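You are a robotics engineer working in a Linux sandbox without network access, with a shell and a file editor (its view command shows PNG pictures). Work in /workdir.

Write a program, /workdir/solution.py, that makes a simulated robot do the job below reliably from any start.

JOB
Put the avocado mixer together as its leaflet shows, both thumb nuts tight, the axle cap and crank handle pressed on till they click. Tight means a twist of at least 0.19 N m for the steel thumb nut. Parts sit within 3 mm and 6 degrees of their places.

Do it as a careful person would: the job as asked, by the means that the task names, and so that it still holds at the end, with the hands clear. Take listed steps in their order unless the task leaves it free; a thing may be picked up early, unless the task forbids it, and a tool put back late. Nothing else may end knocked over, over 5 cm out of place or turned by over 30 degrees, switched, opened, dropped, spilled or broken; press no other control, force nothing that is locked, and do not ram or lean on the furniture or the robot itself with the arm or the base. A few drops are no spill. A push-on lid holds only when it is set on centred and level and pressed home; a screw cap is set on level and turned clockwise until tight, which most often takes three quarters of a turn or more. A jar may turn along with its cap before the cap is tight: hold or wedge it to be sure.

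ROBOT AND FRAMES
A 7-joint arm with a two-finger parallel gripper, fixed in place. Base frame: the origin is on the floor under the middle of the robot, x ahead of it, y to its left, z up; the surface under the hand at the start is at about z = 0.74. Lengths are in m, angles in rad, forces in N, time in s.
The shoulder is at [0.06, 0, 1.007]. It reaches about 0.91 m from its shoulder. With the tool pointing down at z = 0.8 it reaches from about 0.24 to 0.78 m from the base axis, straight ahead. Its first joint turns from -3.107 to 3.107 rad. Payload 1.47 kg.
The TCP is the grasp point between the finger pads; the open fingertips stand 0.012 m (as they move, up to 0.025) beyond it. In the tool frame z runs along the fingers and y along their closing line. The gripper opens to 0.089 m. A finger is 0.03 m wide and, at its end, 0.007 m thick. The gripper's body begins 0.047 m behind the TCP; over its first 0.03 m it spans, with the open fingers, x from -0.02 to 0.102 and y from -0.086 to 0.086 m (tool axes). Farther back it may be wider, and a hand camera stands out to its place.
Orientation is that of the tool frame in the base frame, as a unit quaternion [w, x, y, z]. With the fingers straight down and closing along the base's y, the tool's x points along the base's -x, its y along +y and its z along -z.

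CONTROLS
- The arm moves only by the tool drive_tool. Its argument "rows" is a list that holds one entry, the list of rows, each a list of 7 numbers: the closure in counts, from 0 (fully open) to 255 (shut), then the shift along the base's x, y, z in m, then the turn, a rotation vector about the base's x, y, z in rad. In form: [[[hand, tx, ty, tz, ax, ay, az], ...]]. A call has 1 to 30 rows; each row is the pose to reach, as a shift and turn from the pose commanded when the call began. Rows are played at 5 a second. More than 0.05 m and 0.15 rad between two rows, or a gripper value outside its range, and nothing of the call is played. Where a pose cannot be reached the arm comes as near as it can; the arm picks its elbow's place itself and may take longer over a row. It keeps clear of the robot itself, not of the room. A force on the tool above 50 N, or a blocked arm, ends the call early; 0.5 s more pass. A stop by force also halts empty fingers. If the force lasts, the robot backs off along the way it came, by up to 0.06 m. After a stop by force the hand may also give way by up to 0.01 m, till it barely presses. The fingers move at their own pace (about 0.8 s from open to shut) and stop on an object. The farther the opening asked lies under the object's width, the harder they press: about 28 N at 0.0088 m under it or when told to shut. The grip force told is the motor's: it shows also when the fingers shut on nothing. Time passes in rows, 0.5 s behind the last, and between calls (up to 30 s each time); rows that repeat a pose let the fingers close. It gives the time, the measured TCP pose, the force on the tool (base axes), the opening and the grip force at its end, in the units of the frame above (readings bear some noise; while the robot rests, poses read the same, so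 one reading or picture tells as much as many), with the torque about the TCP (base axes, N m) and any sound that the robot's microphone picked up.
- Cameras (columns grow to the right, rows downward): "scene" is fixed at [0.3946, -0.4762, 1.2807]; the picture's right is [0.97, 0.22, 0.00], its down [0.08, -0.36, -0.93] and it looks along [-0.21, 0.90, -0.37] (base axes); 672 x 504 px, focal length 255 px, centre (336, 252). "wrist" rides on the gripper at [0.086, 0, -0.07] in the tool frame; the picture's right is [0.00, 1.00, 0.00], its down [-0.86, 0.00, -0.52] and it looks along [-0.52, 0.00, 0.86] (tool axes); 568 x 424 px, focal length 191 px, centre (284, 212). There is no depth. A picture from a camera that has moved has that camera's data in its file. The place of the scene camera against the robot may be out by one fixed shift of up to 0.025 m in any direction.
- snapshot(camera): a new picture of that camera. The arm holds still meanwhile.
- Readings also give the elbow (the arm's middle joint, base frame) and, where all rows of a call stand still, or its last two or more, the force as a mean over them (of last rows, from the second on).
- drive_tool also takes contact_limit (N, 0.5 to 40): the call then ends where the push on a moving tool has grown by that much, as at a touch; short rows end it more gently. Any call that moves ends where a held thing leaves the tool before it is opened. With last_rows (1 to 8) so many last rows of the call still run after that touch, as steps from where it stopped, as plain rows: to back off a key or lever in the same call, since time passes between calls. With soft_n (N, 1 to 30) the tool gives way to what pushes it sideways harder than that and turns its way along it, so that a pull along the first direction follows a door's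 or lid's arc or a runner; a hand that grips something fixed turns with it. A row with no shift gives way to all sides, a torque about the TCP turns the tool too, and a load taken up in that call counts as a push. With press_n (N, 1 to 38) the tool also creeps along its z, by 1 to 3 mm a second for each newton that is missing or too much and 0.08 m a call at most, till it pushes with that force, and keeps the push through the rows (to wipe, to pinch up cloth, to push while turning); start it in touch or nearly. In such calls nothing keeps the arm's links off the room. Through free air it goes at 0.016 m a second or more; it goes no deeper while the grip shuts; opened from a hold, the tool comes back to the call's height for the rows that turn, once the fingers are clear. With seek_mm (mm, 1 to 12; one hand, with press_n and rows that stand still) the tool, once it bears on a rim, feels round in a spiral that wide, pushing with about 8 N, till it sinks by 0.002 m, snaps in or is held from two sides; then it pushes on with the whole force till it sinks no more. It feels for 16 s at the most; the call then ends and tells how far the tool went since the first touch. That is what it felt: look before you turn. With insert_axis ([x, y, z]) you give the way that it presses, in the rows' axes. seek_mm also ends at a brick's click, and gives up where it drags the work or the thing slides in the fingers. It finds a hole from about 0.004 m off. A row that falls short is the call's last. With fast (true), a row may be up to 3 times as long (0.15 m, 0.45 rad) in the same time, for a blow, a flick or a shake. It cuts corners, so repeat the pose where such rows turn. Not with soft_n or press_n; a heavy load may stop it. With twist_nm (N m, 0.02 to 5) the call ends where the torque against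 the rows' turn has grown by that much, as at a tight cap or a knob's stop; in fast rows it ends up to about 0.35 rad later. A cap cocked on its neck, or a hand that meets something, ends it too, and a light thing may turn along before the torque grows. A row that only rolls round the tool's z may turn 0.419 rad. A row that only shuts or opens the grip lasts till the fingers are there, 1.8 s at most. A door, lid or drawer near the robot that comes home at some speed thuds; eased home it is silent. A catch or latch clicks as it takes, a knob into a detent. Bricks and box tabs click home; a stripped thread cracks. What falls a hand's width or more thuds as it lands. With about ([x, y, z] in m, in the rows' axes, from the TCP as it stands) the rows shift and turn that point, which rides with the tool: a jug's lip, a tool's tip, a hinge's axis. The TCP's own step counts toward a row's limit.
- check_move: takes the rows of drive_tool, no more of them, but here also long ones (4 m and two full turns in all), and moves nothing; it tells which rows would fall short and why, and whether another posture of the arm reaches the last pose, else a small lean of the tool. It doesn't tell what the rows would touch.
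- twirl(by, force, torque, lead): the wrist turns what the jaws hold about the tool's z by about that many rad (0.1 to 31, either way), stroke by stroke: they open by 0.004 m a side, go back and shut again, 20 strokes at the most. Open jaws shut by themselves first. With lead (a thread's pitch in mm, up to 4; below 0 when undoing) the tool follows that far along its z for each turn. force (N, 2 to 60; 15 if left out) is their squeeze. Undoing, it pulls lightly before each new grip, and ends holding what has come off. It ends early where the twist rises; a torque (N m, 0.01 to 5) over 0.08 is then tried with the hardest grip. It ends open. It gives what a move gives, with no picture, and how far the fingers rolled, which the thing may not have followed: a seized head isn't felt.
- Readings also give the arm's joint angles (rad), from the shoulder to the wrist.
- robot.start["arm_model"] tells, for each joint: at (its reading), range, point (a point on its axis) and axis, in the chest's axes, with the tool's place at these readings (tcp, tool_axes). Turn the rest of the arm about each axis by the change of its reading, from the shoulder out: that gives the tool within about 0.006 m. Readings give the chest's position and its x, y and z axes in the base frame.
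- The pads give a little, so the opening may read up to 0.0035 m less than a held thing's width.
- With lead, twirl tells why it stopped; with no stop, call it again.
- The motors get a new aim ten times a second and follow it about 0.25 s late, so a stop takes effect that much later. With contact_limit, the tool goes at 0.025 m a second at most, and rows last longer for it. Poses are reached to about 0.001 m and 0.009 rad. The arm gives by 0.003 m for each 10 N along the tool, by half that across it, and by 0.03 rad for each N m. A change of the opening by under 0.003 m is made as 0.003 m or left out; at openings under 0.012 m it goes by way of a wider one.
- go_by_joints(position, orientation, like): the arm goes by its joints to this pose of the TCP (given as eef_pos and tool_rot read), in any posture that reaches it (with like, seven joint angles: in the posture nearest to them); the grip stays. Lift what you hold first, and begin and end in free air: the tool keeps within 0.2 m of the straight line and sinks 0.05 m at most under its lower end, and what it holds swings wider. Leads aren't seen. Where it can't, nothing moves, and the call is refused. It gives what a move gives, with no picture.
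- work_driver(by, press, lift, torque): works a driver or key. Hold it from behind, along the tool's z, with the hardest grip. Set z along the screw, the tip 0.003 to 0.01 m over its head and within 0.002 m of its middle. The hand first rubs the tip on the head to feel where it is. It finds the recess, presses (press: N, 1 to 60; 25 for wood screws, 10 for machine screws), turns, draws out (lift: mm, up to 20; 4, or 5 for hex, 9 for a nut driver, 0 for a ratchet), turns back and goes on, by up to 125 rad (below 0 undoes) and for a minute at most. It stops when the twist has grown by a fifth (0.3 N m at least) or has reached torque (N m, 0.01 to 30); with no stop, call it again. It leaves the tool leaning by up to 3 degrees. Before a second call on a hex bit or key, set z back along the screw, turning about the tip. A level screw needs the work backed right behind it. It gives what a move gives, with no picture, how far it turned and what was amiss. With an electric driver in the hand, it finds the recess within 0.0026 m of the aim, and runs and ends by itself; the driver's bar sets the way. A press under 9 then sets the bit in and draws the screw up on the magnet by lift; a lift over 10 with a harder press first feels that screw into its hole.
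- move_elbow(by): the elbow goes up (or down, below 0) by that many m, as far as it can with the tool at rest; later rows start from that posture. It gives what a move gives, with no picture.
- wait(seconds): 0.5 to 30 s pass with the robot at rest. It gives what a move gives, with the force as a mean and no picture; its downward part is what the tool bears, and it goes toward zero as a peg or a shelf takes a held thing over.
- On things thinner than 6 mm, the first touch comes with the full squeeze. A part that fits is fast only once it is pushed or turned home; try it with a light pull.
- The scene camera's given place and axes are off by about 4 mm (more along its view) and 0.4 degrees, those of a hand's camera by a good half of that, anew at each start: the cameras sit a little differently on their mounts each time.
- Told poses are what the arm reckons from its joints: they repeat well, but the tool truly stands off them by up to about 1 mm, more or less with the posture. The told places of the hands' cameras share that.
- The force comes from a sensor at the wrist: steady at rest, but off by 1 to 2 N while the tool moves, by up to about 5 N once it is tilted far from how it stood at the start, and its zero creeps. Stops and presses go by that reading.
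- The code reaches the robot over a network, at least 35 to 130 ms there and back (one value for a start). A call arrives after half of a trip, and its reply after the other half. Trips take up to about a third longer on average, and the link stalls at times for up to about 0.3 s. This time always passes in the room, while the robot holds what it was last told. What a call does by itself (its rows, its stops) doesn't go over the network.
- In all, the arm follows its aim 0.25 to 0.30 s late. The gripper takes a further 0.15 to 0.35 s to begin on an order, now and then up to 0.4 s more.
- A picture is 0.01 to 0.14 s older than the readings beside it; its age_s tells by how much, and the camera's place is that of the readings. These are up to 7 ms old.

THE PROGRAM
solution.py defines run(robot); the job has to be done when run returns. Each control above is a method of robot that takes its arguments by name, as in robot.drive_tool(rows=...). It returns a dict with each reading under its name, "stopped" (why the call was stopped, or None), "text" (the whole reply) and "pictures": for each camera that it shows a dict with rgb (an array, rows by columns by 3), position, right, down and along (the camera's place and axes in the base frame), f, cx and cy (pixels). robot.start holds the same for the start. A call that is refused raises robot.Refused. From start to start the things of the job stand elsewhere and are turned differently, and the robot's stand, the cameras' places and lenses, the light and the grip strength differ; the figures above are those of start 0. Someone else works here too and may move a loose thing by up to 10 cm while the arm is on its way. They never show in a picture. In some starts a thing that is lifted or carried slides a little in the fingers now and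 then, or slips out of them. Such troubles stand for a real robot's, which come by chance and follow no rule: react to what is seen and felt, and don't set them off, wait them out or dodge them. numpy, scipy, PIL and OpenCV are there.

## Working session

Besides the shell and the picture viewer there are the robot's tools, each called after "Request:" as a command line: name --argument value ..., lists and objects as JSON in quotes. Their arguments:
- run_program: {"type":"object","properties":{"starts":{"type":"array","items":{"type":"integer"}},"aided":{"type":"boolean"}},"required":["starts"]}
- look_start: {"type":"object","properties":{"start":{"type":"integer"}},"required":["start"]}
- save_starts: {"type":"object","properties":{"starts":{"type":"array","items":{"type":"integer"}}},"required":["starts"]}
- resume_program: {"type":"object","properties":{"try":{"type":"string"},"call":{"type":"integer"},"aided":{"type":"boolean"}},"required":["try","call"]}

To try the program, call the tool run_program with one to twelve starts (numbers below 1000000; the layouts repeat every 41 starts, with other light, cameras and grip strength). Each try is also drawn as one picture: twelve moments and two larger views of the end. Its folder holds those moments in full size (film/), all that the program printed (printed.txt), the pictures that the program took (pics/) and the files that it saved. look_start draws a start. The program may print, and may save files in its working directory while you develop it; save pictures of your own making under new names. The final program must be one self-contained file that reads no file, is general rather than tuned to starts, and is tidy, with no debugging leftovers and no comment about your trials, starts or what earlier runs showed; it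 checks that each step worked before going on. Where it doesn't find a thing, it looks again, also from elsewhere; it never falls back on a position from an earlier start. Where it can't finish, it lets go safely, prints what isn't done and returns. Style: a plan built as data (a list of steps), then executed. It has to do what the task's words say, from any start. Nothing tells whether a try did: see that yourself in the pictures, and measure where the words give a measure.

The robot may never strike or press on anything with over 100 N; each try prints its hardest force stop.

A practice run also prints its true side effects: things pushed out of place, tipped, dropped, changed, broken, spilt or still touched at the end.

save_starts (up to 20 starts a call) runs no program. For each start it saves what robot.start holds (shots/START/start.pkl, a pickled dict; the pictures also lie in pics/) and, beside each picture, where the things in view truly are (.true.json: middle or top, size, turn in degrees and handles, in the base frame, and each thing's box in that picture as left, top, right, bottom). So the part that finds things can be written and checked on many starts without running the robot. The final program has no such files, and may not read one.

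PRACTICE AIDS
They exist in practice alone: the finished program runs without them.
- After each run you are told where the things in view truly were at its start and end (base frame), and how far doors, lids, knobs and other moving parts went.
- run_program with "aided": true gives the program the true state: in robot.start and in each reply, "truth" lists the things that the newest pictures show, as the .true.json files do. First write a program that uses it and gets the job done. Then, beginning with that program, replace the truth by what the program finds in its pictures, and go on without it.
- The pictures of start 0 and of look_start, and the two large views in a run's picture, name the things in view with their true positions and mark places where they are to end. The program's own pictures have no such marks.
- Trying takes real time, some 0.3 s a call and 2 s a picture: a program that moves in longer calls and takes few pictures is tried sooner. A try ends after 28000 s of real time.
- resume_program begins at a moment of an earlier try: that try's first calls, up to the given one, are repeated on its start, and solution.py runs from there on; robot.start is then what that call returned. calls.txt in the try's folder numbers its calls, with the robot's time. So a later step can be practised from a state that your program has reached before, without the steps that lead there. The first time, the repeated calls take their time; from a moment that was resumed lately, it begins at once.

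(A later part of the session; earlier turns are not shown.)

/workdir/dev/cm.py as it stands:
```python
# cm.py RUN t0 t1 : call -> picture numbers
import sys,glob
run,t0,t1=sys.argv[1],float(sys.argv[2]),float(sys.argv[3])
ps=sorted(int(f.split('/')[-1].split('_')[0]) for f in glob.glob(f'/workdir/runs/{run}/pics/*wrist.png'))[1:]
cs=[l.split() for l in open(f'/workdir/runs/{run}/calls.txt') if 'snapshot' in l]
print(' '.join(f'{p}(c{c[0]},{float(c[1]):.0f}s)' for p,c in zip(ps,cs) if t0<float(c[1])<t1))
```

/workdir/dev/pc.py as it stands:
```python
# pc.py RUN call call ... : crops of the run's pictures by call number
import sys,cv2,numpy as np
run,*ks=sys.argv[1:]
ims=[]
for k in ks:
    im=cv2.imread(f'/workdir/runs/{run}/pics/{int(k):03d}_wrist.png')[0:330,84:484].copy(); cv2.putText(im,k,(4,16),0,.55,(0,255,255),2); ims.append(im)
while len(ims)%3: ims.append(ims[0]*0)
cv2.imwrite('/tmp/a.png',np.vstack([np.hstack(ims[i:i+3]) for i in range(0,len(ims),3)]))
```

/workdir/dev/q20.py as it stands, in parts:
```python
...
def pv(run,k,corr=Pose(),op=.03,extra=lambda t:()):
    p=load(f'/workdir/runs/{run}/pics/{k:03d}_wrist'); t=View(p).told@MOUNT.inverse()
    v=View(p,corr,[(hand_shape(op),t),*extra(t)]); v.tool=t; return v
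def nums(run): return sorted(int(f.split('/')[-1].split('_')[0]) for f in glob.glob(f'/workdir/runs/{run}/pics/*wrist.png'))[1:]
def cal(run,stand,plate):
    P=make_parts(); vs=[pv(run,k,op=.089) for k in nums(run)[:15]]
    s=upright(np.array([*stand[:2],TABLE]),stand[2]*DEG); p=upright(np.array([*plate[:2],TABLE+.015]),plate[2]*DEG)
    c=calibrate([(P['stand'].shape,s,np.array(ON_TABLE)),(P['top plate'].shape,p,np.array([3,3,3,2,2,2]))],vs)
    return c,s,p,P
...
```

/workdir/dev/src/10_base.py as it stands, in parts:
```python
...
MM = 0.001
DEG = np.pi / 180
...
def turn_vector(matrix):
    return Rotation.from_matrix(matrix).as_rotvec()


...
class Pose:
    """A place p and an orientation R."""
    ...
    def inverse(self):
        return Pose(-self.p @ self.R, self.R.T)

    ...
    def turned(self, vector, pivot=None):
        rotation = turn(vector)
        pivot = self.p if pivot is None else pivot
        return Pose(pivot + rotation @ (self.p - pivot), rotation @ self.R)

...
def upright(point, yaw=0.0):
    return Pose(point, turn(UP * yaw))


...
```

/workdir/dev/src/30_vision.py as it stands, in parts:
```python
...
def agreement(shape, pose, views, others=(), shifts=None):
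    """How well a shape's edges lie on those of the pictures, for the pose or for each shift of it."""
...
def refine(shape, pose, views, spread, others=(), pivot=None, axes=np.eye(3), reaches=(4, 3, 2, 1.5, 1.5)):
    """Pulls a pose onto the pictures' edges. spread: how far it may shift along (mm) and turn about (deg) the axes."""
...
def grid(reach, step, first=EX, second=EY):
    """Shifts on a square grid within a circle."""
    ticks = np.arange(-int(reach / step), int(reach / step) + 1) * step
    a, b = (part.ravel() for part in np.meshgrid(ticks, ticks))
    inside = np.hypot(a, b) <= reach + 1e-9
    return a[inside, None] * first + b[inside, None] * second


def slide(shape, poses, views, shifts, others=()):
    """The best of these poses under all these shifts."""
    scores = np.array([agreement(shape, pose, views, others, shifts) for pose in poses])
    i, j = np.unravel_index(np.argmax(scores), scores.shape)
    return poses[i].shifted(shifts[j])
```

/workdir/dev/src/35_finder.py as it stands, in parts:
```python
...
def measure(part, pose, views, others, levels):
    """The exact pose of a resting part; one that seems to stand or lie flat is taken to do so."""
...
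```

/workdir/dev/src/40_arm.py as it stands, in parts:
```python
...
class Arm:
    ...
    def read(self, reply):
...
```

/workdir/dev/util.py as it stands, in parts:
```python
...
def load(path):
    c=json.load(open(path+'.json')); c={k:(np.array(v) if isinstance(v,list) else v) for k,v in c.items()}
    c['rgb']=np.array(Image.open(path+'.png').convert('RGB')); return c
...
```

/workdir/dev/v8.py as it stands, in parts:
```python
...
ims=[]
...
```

```bash
cd /workdir/dev; python - <<'E'
import glob,re
for f in sorted(glob.glob('/workdir/runs/*/log.txt')):
    run=f.split('/')[3]
    if int(run[:3])<44: continue
    L=open(f).read().split('\n'); part=None
    for i,l in enumerate(L):
        if l.startswith('== '): part=re.match(r'== \d+ (.*) call',l)[1]
        m=re.match(r'\s+hold (\S+) (\S+) \[(.*?)\] \[(.*?)\] again',l)
        if m and part!='bowl':
            t=float(m[4].split()[1]); k,b=float(m[1]),float(m[2])
            if abs(t)>1 and b>1.1*k:
                first=[x for x in L[i-4:i] if x.startswith('   hold')][0].split()
                print(run,part,'1st',first[1:3],'both',k,b,t,[x.split()[1] for x in L[i+1:i+14] if x.startswith('   gap')][:4])
E
cat > q23.py <<'E'
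from q20 import *
np.set_printoptions(suppress=True,linewidth=200)
run='069_start182'; c,s0,p,P=cal(run,(.469,.417,-45),(.33,.289,-44)); print(c.p/MM)
A=P['paddle']; vs=[pv(run,k,c) for k in (104,106)]
q=slide(A.shape,[upright(np.array([.17,.531,.75]),a*DEG) for a in range(-61,-48,3)],vs,grid(.012,.001)); q=measure(A,q,vs,[],[.75]); print(q.p,q.yaw/DEG,agreement(A.shape,q,vs))
for k in (114,116,170,172,174,176):
    v=pv(run,k,c,.0075); t=v.tool
    tip=t((0,0,.0254)); out=[]
    print(k,'tool tilt %.1f'%(180-t.tilt/DEG),(t.p*1000).round(1))
    base=t@Pose((0,0,0),np.array([[0,1,0],[1,0,0],[0,0,-1.]]))
    for ang in (-20,-16,-13,-10,-8,-6,-3,0,3,6,8,10,13,16,20):
        best=0
        for z in range(130,165):
            po=(base@Pose((0,0,-z*MM))).turned(t.R[:,1]*ang*DEG,t((0,0,.018)))
            a=agreement(A.shape,po,[v],shifts=grid(1.5*MM,.75*MM)).max()
            if a>best: best,bz=a,z
        out.append('%d:%.2f@%d'%(ang,best,bz))
    print('   ',*out)
E
python q23.py
```

```text
044_start73 paddle 1st ['0.27', '0.46'] both 0.28 0.45 -8.0 ['5.1']
044_start73 gear deck 1st ['0.27', '0.41'] both 0.26 0.41 3.0 ['42.0']
044_start73 gear deck 1st ['0.33', '0.53'] both 0.33 0.53 3.0 ['44.1']
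044_start77 first nut 1st ['0.53', '0.61'] both 0.49 0.58 8.0 ['7.4']
044_start78 second nut 1st ['0.42', '0.53'] both 0.42 0.53 10.0 ['13.3', '7.6']
048_start85 second nut 1st ['0.36', '0.48'] both 0.33 0.45 8.0 ['13.1', '7.2']
050_start86 paddle 1st ['0.22', '0.48'] both 0.22 0.48 -20.0 ['16.2', '-6.0']
050_start87 short axle 1st ['0.26', '0.57'] both 0.31 0.52 -20.0 ['0.2', '4.2']
050_start87 short axle 1st ['0.36', '0.71'] both 0.35 0.71 -20.0 ['4.2']
050_start92 short axle 1st ['0.35', '0.39'] both 0.39 0.43 -3.0 ['8.1']
050_start92 short axle 1st ['0.32', '0.41'] both 0.33 0.43 -13.0 ['-2.9']
058_start101 second nut 1st ['0.24', '0.37'] both 0.25 0.39 10.0 ['7.3']
058_start105 short axle 1st ['0.36', '0.40'] both 0.4 0.45 -3.0 ['3.6', '-4.4']
058_start110 second nut 1st ['0.41', '0.47'] both 0.44 0.49 10.0 ['9.9', '2.2']
068_start164 gear deck 1st ['0.34', '0.56'] both 0.33 0.56 -4.5 ['68.8', '53.5', '31.9', '-0.8']
068_start172 second nut 1st ['0.34', '0.42'] both 0.36 0.44 13.0 ['5.0']
068_start173 second nut 1st ['0.20', '0.34'] both 0.2 0.31 10.0 ['5.8']
[ 0.27433381 -2.88786378  2.31890482]
[0.17058986 0.53024733 0.75      ] -55.16708310684927 0.639091814695312
114 tool tilt 0.3 [ 467.7  417.3 1034.5]
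    -20:0.36@130 -16:0.28@146 -13:0.28@133 -10:0.29@164 -8:0.28@164 -6:0.28@160 -3:0.27@149 0:0.28@137 3:0.27@131 6:0.27@131 8:0.25@130 10:0.22@133 13:0.20@130 16:0.16@130 20:0.14@130
116 tool tilt 0.4 [ 467.7  417.  1059.3]
    -20:0.38@142 -16:0.38@132 -13:0.27@138 -10:0.33@157 -8:0.32@148 -6:0.33@142 -3:0.32@138 0:0.30@130 3:0.29@158 6:0.28@150 8:0.26@142 10:0.24@142 13:0.23@132 16:0.22@131 20:0.20@130
170 tool tilt 0.4 [437.6 411.7 981.4]
    -20:0.32@164 -16:0.48@164 -13:0.56@158 -10:0.53@147 -8:0.47@142 -6:0.42@136 -3:0.36@131 0:0.28@134 3:0.26@130 6:0.23@133 8:0.22@130 10:0.21@130 13:0.18@130 16:0.16@132 20:0.16@164
172 tool tilt 0.3 [454.9 332.3 925.1]
    -20:0.18@164 -16:0.23@141 -13:0.32@164 -10:0.40@164 -8:0.39@158 -6:0.37@152 -3:0.36@143 0:0.33@136 3:0.30@132 6:0.25@144 8:0.24@134 10:0.25@130 13:0.21@130 16:0.18@161 20:0.18@154
174 tool tilt 19.6 [463.  412.3 981.3]
    -20:0.16@135 -16:0.13@164 -13:0.13@164 -10:0.12@164 -8:0.14@164 -6:0.14@164 -3:0.12@145 0:0.11@142 3:0.11@164 6:0.15@163 8:0.14@164 10:0.14@145 13:0.13@130 16:0.18@163 20:0.18@162
176 tool tilt 19.4 [ 463.4  412.8 1006.1]
    -20:0.19@137 -16:0.16@148 -13:0.13@151 -10:0.12@145 -8:0.12@146 -6:0.11@146 -3:0.11@164 0:0.14@164 3:0.14@164 6:0.15@144 8:0.15@146 10:0.14@163 13:0.19@164 16:0.23@164 20:0.21@154
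```

```bash
cd /workdir/dev; cat > q24.py <<'E'
from q20 import *
np.set_printoptions(suppress=True,linewidth=200)
run='069_start182'; c,s0,p,P=cal(run,(.469,.417,-45),(.33,.289,-44))
A=P['paddle']; ims=[]
for k in (114,116,170,174,239):
    v=pv(run,k,c,.0075); t=v.tool
    base=t@Pose((0,0,0),np.array([[0,1,0],[1,0,0],[0,0,-1.]]))
    O=[(ang,side,z) for ang in range(-60,5,2) for side in (-6,-4,-2,0,2,4,6) for z in range(140,166,3)]
    f=lambda ang,side,z:(base@Pose((0,0,-z*MM))).turned(t.R[:,0]*side*DEG,t((0,0,.02))).turned(t.R[:,1]*ang*DEG,t((0,0,.02)))
    S=[agreement(A.shape,f(*o),[v],shifts=grid(1.5*MM,1.5*MM)).max() for o in O]; o=O[np.argmax(S)]
    q=refine(A.shape,f(*o),[v],(1,1,3,3,3,5),pivot=np.array([0,0,.13])); L=base.inverse()@q
    print(k,o,'%.2f %.2f'%(max(S),agreement(A.shape,q,[v])),(turn_vector(L.R)/DEG).round(1),(t.inverse()(q(A.shape.peak))/MM).round(1))
    im=cv2.imread(f'/workdir/runs/{run}/pics/{k}_wrist.png')[150:290,214:354]; ims.append(cv2.resize(im,(400,400),interpolation=cv2.INTER_CUBIC))
f=sorted(glob.glob('/workdir/runs/069_start176/pics/*wrist.png')); 
im=cv2.imread(f'/workdir/runs/{run}/pics/108_wrist.png')[150:290,214:354]; ims.insert(0,cv2.resize(im,(400,400),interpolation=cv2.INTER_CUBIC))
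cv2.imwrite('/tmp/a.png',np.vstack([np.hstack(ims[i:i+3]) for i in (0,3)]))
E
python q24.py; sed -n 86,96p ../runs/069_start182/calls.txt | tr '\n' ';'; grep -A22 '== 1 paddle' ../runs/050_start86/log.txt | cut -c1-140;  grep -A22 '== 1 paddle' ../runs/068_start164/log.txt | cut -c1-140
```

```text
114 (-8, 6, 164) 0.49 0.53 [-6.8  6.   0.6] [-0.1  0.5 22.5]
116 (-6, 6, 164) 0.51 0.55 [-7.   5.9  0.7] [ 0.5  0.4 22.3]
170 (-14, 0, 164) 0.61 0.64 [-14.7   0.6   0.2] [-0.4  0.1 23.1]
174 (-40, -2, 140) 0.55 0.69 [-42.9  -1.7  -0.7] [13.  -0.3  8.5]
239 (-60, 0, 146) 0.42 0.44 [-59.6   0.2  -0.4] [11.3  0.  13.8]
86 185.6 s snapshot;87 189.4 s drive_tool;88 189.5 s snapshot;89 191.8 s drive_tool;90 193.1 s drive_tool;91 195.0 s drive_tool;92 198.7 s drive_tool;93 198.8 s snapshot;94 200.7 s drive_tool;95 200.8 s snapshot;96 207.7 s drive_tool;== 1 paddle call 132 t=280 cpu=50
   located c136 p37 [0.266 0.458 0.82 ] r 0.50 fit 0.59 
   plan paddle 7 0.1 pitch 0 8.66 [  0.    0.  128.5] roll -26 -15
   there? 0.52 of 0.52, fit 0.59 [0. 0. 0.]
   picked w 8.4 [ 0.   0.  -0.2] [ 0.2 -0.2  0.3]
   hold 0.22 0.48 [ 0. -0.  6.] [  0. -20.  -0.] 
   hold 0.22 0.48 [ 0. -0.  6.] [  0. -20.  -0.] again
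   in hand c145 p40 
   stand stayed? 0.54 of 0.56
   gap 16.2 [0.6 0.7] [-0.1  0.   1.2] 
   twist 0 [1.4 0. ] -8.3
   gap -6.0 [1.3 0.4] [-0.7 -1.   4.2] 
   stand jump 0.5 fit 0.57
   seated? 0.70 0.70 [1.  0.5 0.3] [1.  0.5 0.7] tilt 0.5
   seat c161 p42  stand 
== 2 splash guard call 161 t=325 cpu=52
   search splash guard 0.55
   located c165 p44 [0.797 0.123 0.752] r 0.75 fit 0.68 
   plan splash guard 7 2.4 pitch 8 26 [ 0.   0.  16.8] roll 6 0
   there? 0.67 of 0.67, fit 0.68 [ 0.  -0.8  0. ]
   picked w 26.1 [-0.1 -0.  -0. ] [ 0.1 -0.4  0.4]
   hold 0.65 0.51 [ 0. -0. -0.] [-0. -3. -0.] 
   in hand c172 p46 
== 1 paddle call 57 t=117 cpu=32
   located c61 p23 [0.108 0.57  0.82 ] r 0.57 fit 0.65 
   plan paddle 7 0.1 pitch 0 8.66 [  0.    0.  128.5] roll -35 -21
   there? 0.55 of 0.55, fit 0.65 [0. 0. 0.]
   picked w 8.4 [ 0.1  0.  -0.3] [ 0.1 -0.1 -0.3]
   hold 0.55 0.53 [-0.  0.  3.] [0. 0. 0.] 
   in hand c68 p25 
   stand stayed? 0.50 of 0.56
   gap 3.2 [0.8 0.5] [0.4 0.2 1. ] 
   twist 0 [1.4 0. ] 0.1
   twist 0 [0.7 1.2] 0.3
   twist 0 [-0.7  1.2] 0.2
   twist 0 [-1.4  0. ] 0.2
   twist 0 [-0.7 -1.2] 0.0
   twist 0 [ 0.7 -1.2] 0.0
   twist 0 [2.8 0. ] 0.4
   twist 0 [2.3 1.6] 0.1
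   twist 0 [0.9 2.7] 0.3
   twist 0 [-0.9  2.7] 0.3
   twist 0 [-2.3  1.6] 0.2
   twist 0 [-2.8  0. ] 0.1
   twist 0 [-2.3 -1.6] 0.0
   twist 0 [-0.9 -2.7] 0.2
```

View /tmp/a.png

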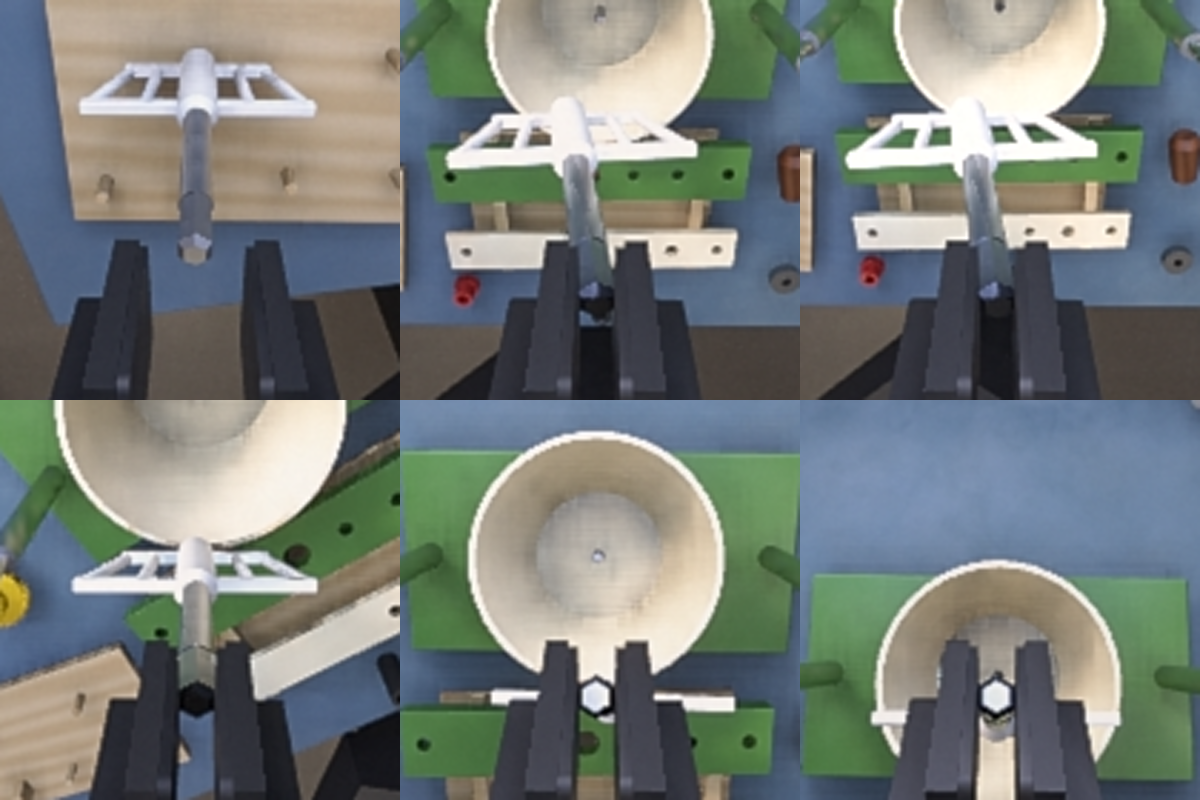

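```bash
cd /workdir/dev; sed -n 1,215p src/70_grasp.py
```

```text
# ---------------------------------------------------------------- choosing grasps

PAD = 15
HIT = 10
MILD = (0, 8, -8, 16, -16, 24, -24)
STEEP = MILD + (34, -34, 45, -45, 55, -55)
ANY_PITCH = STEEP + tuple(sign * pitch for pitch in (40, 50, 70, 90, 110, 125, 135, 145, 180) for sign in (1, -1))
MOST_LEAN = 58 * DEG


@dataclass
class Grasp:
    """A tool pose in a part's frame, and the middle of the contact there.
    Grasps of one kind differ only in their direction."""
    grip: Grip
    tool: Pose
    contact: np.ndarray
    kind: tuple

    @property
    def width(self):
        return self.grip.width * MM

    @property
    def opened(self):
        return min(self.width + 12 * MM, FULL_OPENING)

    @property
    def eased(self):
        return max(self.width + 7 * MM, 14 * MM)


def cheapest(options, surcharge, enough):
    """Of (cost, option) pairs, the (total, result) with the least total. surcharge gives an option's
    further cost and its result; it is called for the cheap ones first, until enough of them were possible."""
    best, possible = (np.inf, None), 0
    for cost, option in sorted(options, key=lambda entry: entry[0]):
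        if cost >= best[0] or possible >= enough:
            break
        extra, result = surcharge(option)
        possible += extra < np.inf
        if cost + extra < best[0]:
            best = cost + extra, result
    return best


def pad_places(grip, pitch):
    """Ways to lay the pads on a grip's line at that pitch: (cost, z at which the line meets the pads' end,
    place along that end, z of the contact's middle, how much deeper the pads go for a sure hold)."""
    low, high = grip.span
    way = np.sign(np.cos(pitch))
    drift = way * np.sin(pitch)
    for depth, along in itertools.product((0, 1.5, 4, 8, -4), (0, 7, -7, 11, -11, 13, -13)):
        first, last = max(0, -depth), min((PAD - np.sign(drift) * along) / max(abs(drift), 1e-9), high - low - depth)
        middle = (first + last) / 2
        aside = abs(along + drift * middle)
        by_corner = aside > 11.5
        if last - first >= 4 and aside < 13.2 and (depth >= 0 or not grip.wall):
            z = low + depth if way > 0 else high - depth
            cost = 5 / (last - first) - 5 / (high - low) + (aside / PAD) ** 2 + 0.03 * abs(depth) + 3 * by_corner
            yield cost, z, along, z + way * middle, max(0, 2 - middle * abs(np.cos(pitch)))


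def grasps(part, grips, pitches):
    """(cost, grasp) for the ways to take a part with the fingers closing about level."""
    for grip, pitch in itertools.product(grips, np.array(pitches) * DEG):
        frame, places = Pose(R=lying(*grip.frame)), list(pad_places(grip, pitch))
        up = (part.pose @ frame).R[2]
        level = bearing(up) + 90 * DEG if grip.closings == ALL_ROUND and np.hypot(*up[:2]) > 0.05 else 0
        for closing in np.array(grip.closings) * DEG + level:
            tool = pointing_down(np.zeros(3), closing + 90 * DEG, pitch)
            tool = tool.turned(grip.wall * DEG * unit(np.cross(UP, [*grip.at, 0])))
            skew = abs(tool.R[:, 1] @ up)
            if skew < np.sin(32 * DEG) and tool.axis @ up < -np.cos(MOST_LEAN):
                for cost, z, along, middle, deeper in places:
                    tip = np.array([along * MM, 0, fingertip(grip.width * MM) - deeper * MM])
                    pose = frame @ tool.shifted(np.array([*grip.at, z]) * MM - tool.R @ tip)
                    kind = tuple(np.round(pose.inverse()([UP, -UP]).ravel(), 4))
                    cost += min(abs(pitch) / (12 * DEG), 3) + 2 * (tool.axis @ up + 1) + grip.doubt
                    cost += 0 if grip.wall else 10 * skew + abs(grip.at[0]) / 20
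                    yield cost, Grasp(grip, pose, frame(np.array([*grip.at, middle]) * MM), kind)


def fingers_pass(part, grasp):
    """Whether the fingers get straight down to a grasp without meeting the part itself."""
    if grasp.grip.wall:
        return True
    fingers = grasp.tool(finger_skin(grasp.opened))
    points = np.vstack([grasp.tool(finger_skin(grasp.width + 4 * MM))]
                       + [fingers + part.pose.R[2] * h * MM for h in (5, 11, 18, 26, 35)])
    points = points[np.linalg.norm(points - part.shape.middle, axis=1) < part.shape.size + 2 * MM]
    return not len(points) or part.shape.distance(points).min() > 0.9 * MM


def awkwardness(tool, skin, relief, lift):
    """What speaks against a tool pose from which the hand has to rise by lift; infinite if it is ruled out."""
    if not (reachable(tool) and reachable(tool.shifted(UP * lift))):
        return np.inf
    crowding = relief.crowding(np.vstack([tool(skin), forearm_skin(tool)]) - UP * MM)
    strain = float(ramp(stretch(tool.shifted(UP * lift)), ARM_REACH - 0.02, ARM_REACH)
                   + 2 * ramp(standoff(tool), 0.24, ARM_NEAR) + 2 * ramp(abs(wrist_turn(tool)), 2.0, WRIST_RANGE))
    return crowding + strain + 0.1 * abs(wrist_turn(tool)) if crowding < HIT else np.inf


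class Planner:
    """Finds a grasp that suits a part both where it lies and where it is to go."""

    def __init__(self, bench):
        self.bench = bench

    def plan(self, part, grips, pitches, places, lift, any_turn):
        """The cost and the best (grasp, tool pose at the destination), or None.
        places(grasp) lists (cost, tool pose) there; any_turn: the part's turn about its axis there doesn't matter."""
        relief, known = self.bench.relief(part), {}

        def surcharge(grasp):
            tool = part.pose @ grasp.tool
            if not reachable(tool) or (any_turn and known.get(grasp.kind, (0,))[0] == np.inf):
                return np.inf, None
            cost = awkwardness(tool, hand_skin(grasp.width, grasp.opened), relief, 0.035)
            if cost == np.inf or not fingers_pass(part, grasp):
                return np.inf, None
            cost += sum(3 for failed in part.failed if tool.angle_to(failed) < 25 * DEG)
            if not (any_turn and grasp.kind in known):
                skin = hand_skin(grasp.width, grasp.eased)
                known[grasp.kind] = cheapest(places(grasp),
                                             lambda there: (awkwardness(there, skin, relief, lift), there), 30)
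            return cost + known[grasp.kind][0], (grasp, known[grasp.kind][1])

        best = cheapest(grasps(part, grips, pitches), surcharge, 60)
        log("   plan", part.name, len(pitches), "%.1f" % best[0], *(["pitch %.0f" % (np.arctan2(best[1][0].tool.R[2, 0], -best[1][0].tool.R[2, 2]) / DEG), best[1][0].grip.width, (best[1][0].contact / MM).round(1), "roll %.0f %.0f" % (wrist_turn(part.pose @ best[1][0].tool) / DEG, wrist_turn(best[1][1]) / DEG)] if best[1] else []))  #D
        return best

    def to_seat(self, part, seat, entry, pitches):
        """A plan to bring a part straight down on its seat, turned any way that its symmetry allows;
        a fallen shaft, any way at all."""
        relief, skin = self.bench.relief(part), seat(part.bulk.skin)
        inward = -heading(azimuth(seat.p))
        lift = max(entry, *(relief.depth(relief.exact, skin + inward * gap) for gap in (0.02, 0.04, 0.06))) + 10 * MM
        period = 0 if part.home and part.pose.tilt > 25 * DEG else part.period
        seats = [seat @ upright(np.zeros(3), yaw) for yaw in np.arange(0, FULL - 0.01, period or 15 * DEG)]

        def places(grasp):
            return [(0, turned @ grasp.tool) for turned in seats]

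        return self.plan(part, part.grips, pitches, places, lift, not period)[1]

    def free_spots(self, part, near):
        """Bare spots within easy reach, in various turns, on which a part can be set down: (cost, further cost
        of taking it up again aslant if it lies with its top along the spot's x, pose of the spot)."""
        room, places, relief = self.bench.room(part), WORLD.places(), self.bench.relief(part)
        corners = part.bulk.corners - part.bulk.middle
        spare = room - (corners[:, 1] if is_bar(part) else np.hypot(*corners[:, :2].T)).max()
        reach = np.linalg.norm((places - SHOULDER)[..., :2], axis=-1)
        cost = 3 * np.linalg.norm(places - flat(near), axis=-1) + 2 * ramp(spare, 0.06, 0.005)
        cost += 2 * ramp(reach, 0.6, 0.68)
        cost += 3 * self.bench.behind_stand(places)
        cost[(spare < 5 * MM) | (reach < 0.36) | (reach > 0.68)] = np.inf
        aslant, skin, spots = pointing_down((0.02, 0, 0.03), HALF, 54 * DEG), hand_skin(40 * MM), []
        while len(spots) < 7 * 12 and cost.min() < np.inf:
            cell = np.unravel_index(np.argmin(cost), cost.shape)
            for yaw in np.arange(12) * 30 * DEG:
                spot = upright(at_height(places[cell], TABLE), yaw)
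                if not is_bar(part) or WORLD.read(room, spot(part.bulk.skin)).min() > 8 * MM:
                    spots.append((float(cost[cell]), min(awkwardness(spot @ aslant, skin, relief, 0.035), 20), spot))
            cost[WORLD.around(places[cell], 0.06)] = np.inf
        return spots

    @staticmethod
    def rests_on(part, grasp, spots, rest):
        """(cost, tool pose) for setting a grasped part on these spots in that way of lying. If need be it is let go
        from a little height, or so little aslant that it rights itself."""
        turns = [turn(grasp.tool.R[:, 1] * sign * rest[1] * DEG) for sign in (1, -1)]
        if part.period > HEX or any(grasp.grip.frame):
            turns = [lying(*rest)]
        pose = Pose(R=min(turns, key=lambda rotation: rotation[2] @ grasp.tool.axis))
        standing = pose.tilt < 25 * DEG
        ways, places = [(0, pose.turned(UP * (0 if standing else -bearing(pose.axis))))], []
        if standing and part.period <= HEX:
            lean = turn_vector(turn_between(pose.R @ grasp.tool.axis, -UP))
            ways.append((2, pose.turned(lean * min(1, part.shape.tipping / 2 / (np.linalg.norm(lean) + 1e-9)))))
        for doubt, pose in ways:
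            tool = pose.shifted(-at_height(pose(part.shape.middle), pose(part.shape.corners)[:, 2].min())) @ grasp.tool
            drop = max(0, 1.5 * MM - tool(hand_skin(grasp.width, grasp.opened))[:, 2].min())
            if drop < (7 if standing else 13) * MM and tool.axis[2] < -np.cos(MOST_LEAN) and abs(tool.R[2, 1]) < 0.35:
                places += [(cost + doubt + 0.5 * drop / MM + (0 if standing else again), spot @ tool.shifted(UP * drop))
                           for cost, again, spot in spots]
        return places

    def to_table(self, part, rests, limit, seat=None, spots=None):
        """A plan to set a part down within easy reach, in the most upright of these rests that one move under that
        cost can give it, and so turned that the wrist need not roll far between there and the seat."""
        spots, options = spots or self.free_spots(part, part.middle), []

        def askew(pose):
            roll = wrap(pose.yaw - azimuth(pose.p) - seat.yaw + azimuth(seat.p)) if seat and part.period == FULL else 0
            return 6 * float(ramp(abs(roll), 90 * DEG, HALF))

        def places(grasp):
            return [(cost + askew(tool @ grasp.tool.inverse()), tool)
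                    for cost, tool in self.rests_on(part, grasp, spots, rest)]

        for rest in sorted(rests, key=lambda angles: np.hypot(*angles)):
            options.append(self.plan(part, [*part.grips, *part.spare], ANY_PITCH, places, 0.04, part.period <= HEX))
            if options[-1][0] < limit:
                break
        return min(options, key=lambda option: option[0])[1]

    def to_topple(self, part):
        """The cost and a plan to take a bar by one end and stand it on the other, past upright, so that it topples."""
        spots, over = self.free_spots(part, part.middle), Pose(UP * part.shape.height, lying(180, 0))
        spots += [(6, 0, upright(part.pose.p, part.pose.yaw + spin)) for spin in (0, HALF)]
```

```bash
cd /workdir/dev; python cm.py 069_start187 2560 2830; sed -n 262,338p src/70_grasp.py; grep -n "def survey" -A6 src/60_eye.py | head -3
```

```text
1353(c1285,2613s) 1355(c1287,2616s) 1357(c1289,2620s) 1359(c1291,2623s) 1361(c1293,2626s) 1369(c1301,2638s) 1371(c1303,2641s) 1373(c1305,2643s) 1375(c1307,2646s) 1377(c1309,2649s) 1379(c1311,2652s) 1381(c1313,2655s) 1384(c1316,2658s) 1386(c1318,2661s) 1389(c1320,2666s) 1394(c1325,2674s) 1396(c1327,2676s) 1410(c1341,2702s) 1414(c1345,2708s) 1416(c1347,2710s) 1418(c1349,2715s) 1420(c1351,2718s) 1422(c1353,2722s) 1424(c1355,2724s) 1426(c1357,2734s) 1428(c1359,2737s) 1430(c1361,2744s) 1432(c1363,2748s) 1434(c1365,2753s) 1439(c1370,2761s) 1452(c1383,2785s) 1454(c1385,2788s) 1456(c1387,2792s) 1458(c1389,2795s) 1460(c1391,2799s) 1462(c1393,2801s) 1465(c1395,2809s) 1467(c1397,2812s)
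        for pitch in (0, 10, 20, 28, 36):
            tool = pointing_down(np.zeros(3), 0, pitch * DEG)
            tool = tool.shifted(UP * 4.5 * MM - tool((-min(pitch / 2.5, 11) * MM, 0, fingertip(grip.width * MM))))
            tool = tool.shifted(UP * (4.5 * MM - tool(finger_skin(grip.width * MM))[:, 2].min()))
            tools = [upright(seat, azimuth(seat) + roll * DEG) @ tool for roll in range(130, -131, -5)]
            free = [reachable(pose.shifted(UP * 0.02)) and relief.depth(relief.near, pose(skin)) < 0 for pose in tools]
            for clear, run in itertools.groupby(range(len(tools)), free.__getitem__):
                run = list(run)
                if clear and len(run) > 6:
                    worth = min(len(run), 16) - pitch / 4 + len(run) / 100
                    strokes.append((worth, tools[run[0]], (len(run) - 1) * 5 * DEG))
        return max(strokes, key=lambda stroke: stroke[0])[1:] if strokes else None


# ---------------------------------------------------------------- bringing the stand within reach

EASY_REACH = 0.64
TRAIL = 0.21
PULL = 0.015


def post_of(pose, side):
    return pose(side * POST * MM * EX)


def overreach(pose):
    """How far the posts stand beyond easy reach; the farther one counts most."""
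    return float(np.sort([max(0, radius(post_of(pose, side)) - EASY_REACH) for side in (1, -1)]) @ (0.4, 1))


def trailed(pose, side, shift):
    """The stand's pose after a short pull at one of its posts, which it follows like a trailer."""
    axis = unit(TRAIL * side * pose.R[:, 0] + shift)
    return upright(post_of(pose, side) + shift - POST * MM * axis, bearing(side * axis))


def plan_pulls(bench):
    """The (side, direction) of the pulls that bring both posts as near as the room on the table allows.
    With the bowl on it, the stand leaves room for the hand beside the bars."""
    start, room = bench.stand.pose, bench.room(bench.stand, *bench.fitted())
    outline = along_ring(bench.stand.shape.blocks[0].low, 8 * MM)[0]
    lack = np.maximum(7 * MM - room + distance_to(room > 0), 0)
    if bench.fitted():
        bars = [(part.shape, part.pose) for part in bench.known() if is_bar(part) and not part.seat]
        lack = np.maximum(lack, 30 * MM - distance_to(covered(bars)))

    def crowding(pose):
        return WORLD.read(lack, pose(outline)).sum()

    beam = [(overreach(start), 0, start, [])]
    best = (overreach(start) - 8 * MM, [])
    for _ in range(20):
        grown = {}
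        for (_, effort, pose, moves), side, angle in itertools.product(beam, (1, -1), np.arange(12) * 30 * DEG):
            new = trailed(pose, side, PULL * heading(angle))
            if radius(post_of(pose, side)) < 0.79 and crowding(new) <= max(crowding(pose), 5 * MM):
                same = moves and moves[-1][0] == side and abs(wrap(moves[-1][1] - angle)) < 40 * DEG
                spent = effort + (0.7 if same else 3.5) * MM
                entry = (overreach(new) + spent, spent, new, moves + [(side, angle)])
                key = (*np.round(new.p[:2] / 0.009), round(new.yaw / (4 * DEG)))
                grown[key] = min(grown.get(key, entry), entry, key=lambda option: option[0])
        beam = sorted(grown.values(), key=lambda option: option[0])[:50]
        if beam and beam[0][0] < best[0]:
            best = beam[0][0], beam[0][3]
    return best[1]


def pulling_pose(bench, side, shift):
    """A tool pose that holds a post for a pull, with the pads across the pull where the reach allows; or None."""
    post, relief, skin = post_of(bench.stand.pose, side), bench.relief(), hand_skin(30 * MM)
    options = []
    for roll, pitch in itertools.product(range(-105, 106, 15), (0, 10, 20, 30, 38)):
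        tool = pointing_down(np.zeros(3), azimuth(post) + roll * DEG, pitch * DEG)
        tool = tool.shifted(post + UP * 0.13 - tool((-pitch / 3.5 * MM, 0, fingertip(8 * MM))))
        options.append((pitch / 15 + 2 * abs(heading(azimuth(post) + roll * DEG) @ unit(shift)), tool))
    options = [(cost, tool) for cost, tool in options if reachable(tool.shifted(shift + UP * 0.065))]
    return cheapest(options, lambda tool: (awkwardness(tool, skin, relief, 0.065), tool), 40)[1]
127:    def survey(self, shift):
128-        """Looks over the whole table anew, from places that are shifted by that angle."""
129-        self.direction += shift
```

```bash
cd /workdir/dev; python pc.py 069_start187 1361 1369 1371 1373 1375 1396
```

```text
(no output)
```

View /tmp/a.png

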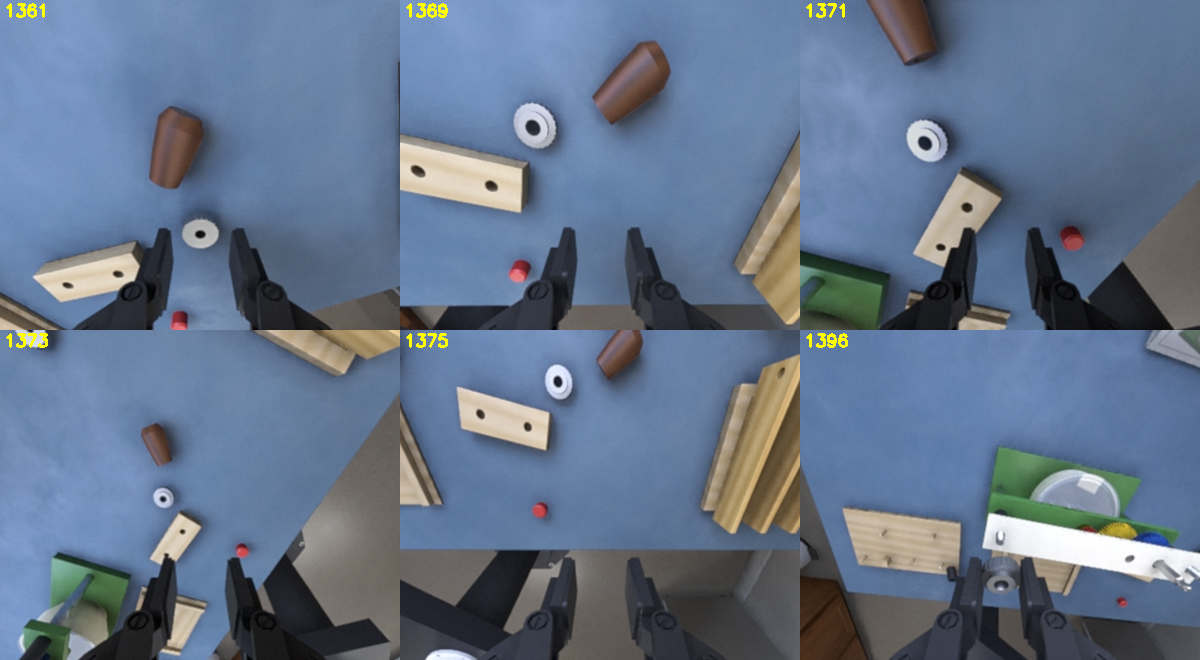

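```bash
cd /workdir/dev; cat > q25.py <<'E'
from q20 import *
import json
run='069_start187'
out=[]
for k in nums(run):
    j=json.load(open(f'/workdir/runs/{run}/pics/{k:03d}_wrist.json'))
    if k>500 and abs(j['position'][2]-1.0757)<.003 and j['position'][0]>.4 and abs(j['position'][1]-.41)<.07: out.append((k,np.round(j['position'][:2],3).tolist()))
print(out[::2])
E
python q25.py; ls ../runs/069_start187/film
```

```text
[(501, [0.541, 0.411]), (509, [0.541, 0.411]), (513, [0.539, 0.408]), (524, [0.54, 0.41]), (626, [0.541, 0.41]), (726, [0.54, 0.411]), (833, [0.541, 0.411]), (933, [0.54, 0.411]), (1034, [0.541, 0.41]), (1136, [0.54, 0.41]), (1298, [0.54, 0.412]), (1355, [0.539, 0.411]), (1454, [0.489, 0.463]), (1610, [0.487, 0.463])]
00_0s.png
01_87s.png
02_184s.png
03_293s.png
04_447s.png
05_848s.png
06_1073s.png
07_1481s.png
08_1852s.png
09_2282s.png
10_3147s.png
11_3356s.png
```

```bash
cd /workdir/dev; python pc.py 069_start187 624 1134 1296 1353 1410 1452
```

```text
(no output)
```

View /tmp/a.png

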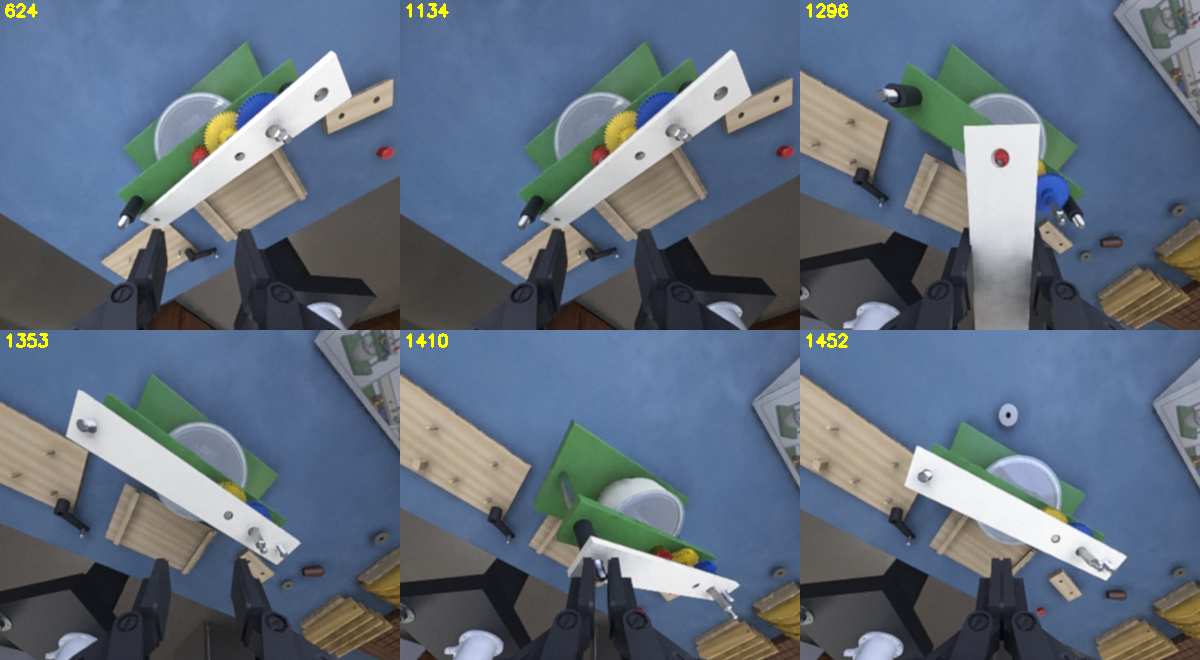

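```bash
cd /workdir/dev; python pc.py 069_start187 1389 1394 1396 1410 1414 1418 1422 1434 1439; sed -n 1320,1347p ../runs/069_start187/calls.txt | awk '{printf "%s:%.1f:%s ", $1,$2-t,substr($4,1,4); t=$2}'; echo; python - <<'E'
import sys; sys.path.insert(0,'.')
from q20 import *
for k in (1389,1394,1396,1410,1414,1416,1418,1434,1439):
    t=pv('069_start187',k).tool; print(k,t.p.round(3),'tilt %.0f'%(180-t.tilt/DEG))
E
```

```text
1320:2665.6:snap 1321:1.8:driv 1322:1.4:driv 1323:1.9:driv 1324:3.6:driv 1325:0.1:snap 1326:1.8:driv 1327:0.1:snap 1328:3.4:driv 1329:1.0:wait 1330:1.5:driv 1331:1.3:driv 1332:1.5:driv 1333:4.9:driv 1334:2.0:driv 1335:1.1:wait 1336:1.4:driv 1337:1.4:driv 1338:1.4:driv 1339:1.4:driv 1340:3.5:driv 1341:0.1:snap 1342:1.9:driv 1343:1.6:driv 1344:1.7:driv 1345:0.1:snap 1346:2.8:driv 1347:0.1:snap 
1389 [0.671 0.162 0.792] tilt 7
1394 [0.473 0.485 0.965] tilt 0
1396 [0.474 0.485 0.99 ] tilt 0
1410 [0.489 0.431 1.007] tilt 1
1414 [0.49  0.431 1.005] tilt 0
1416 [0.408 0.445 1.005] tilt 0
1418 [0.533 0.325 0.971] tilt 0
1434 [0.397 0.701 0.795] tilt 24
1439 [0.467 0.481 0.965] tilt 24
```

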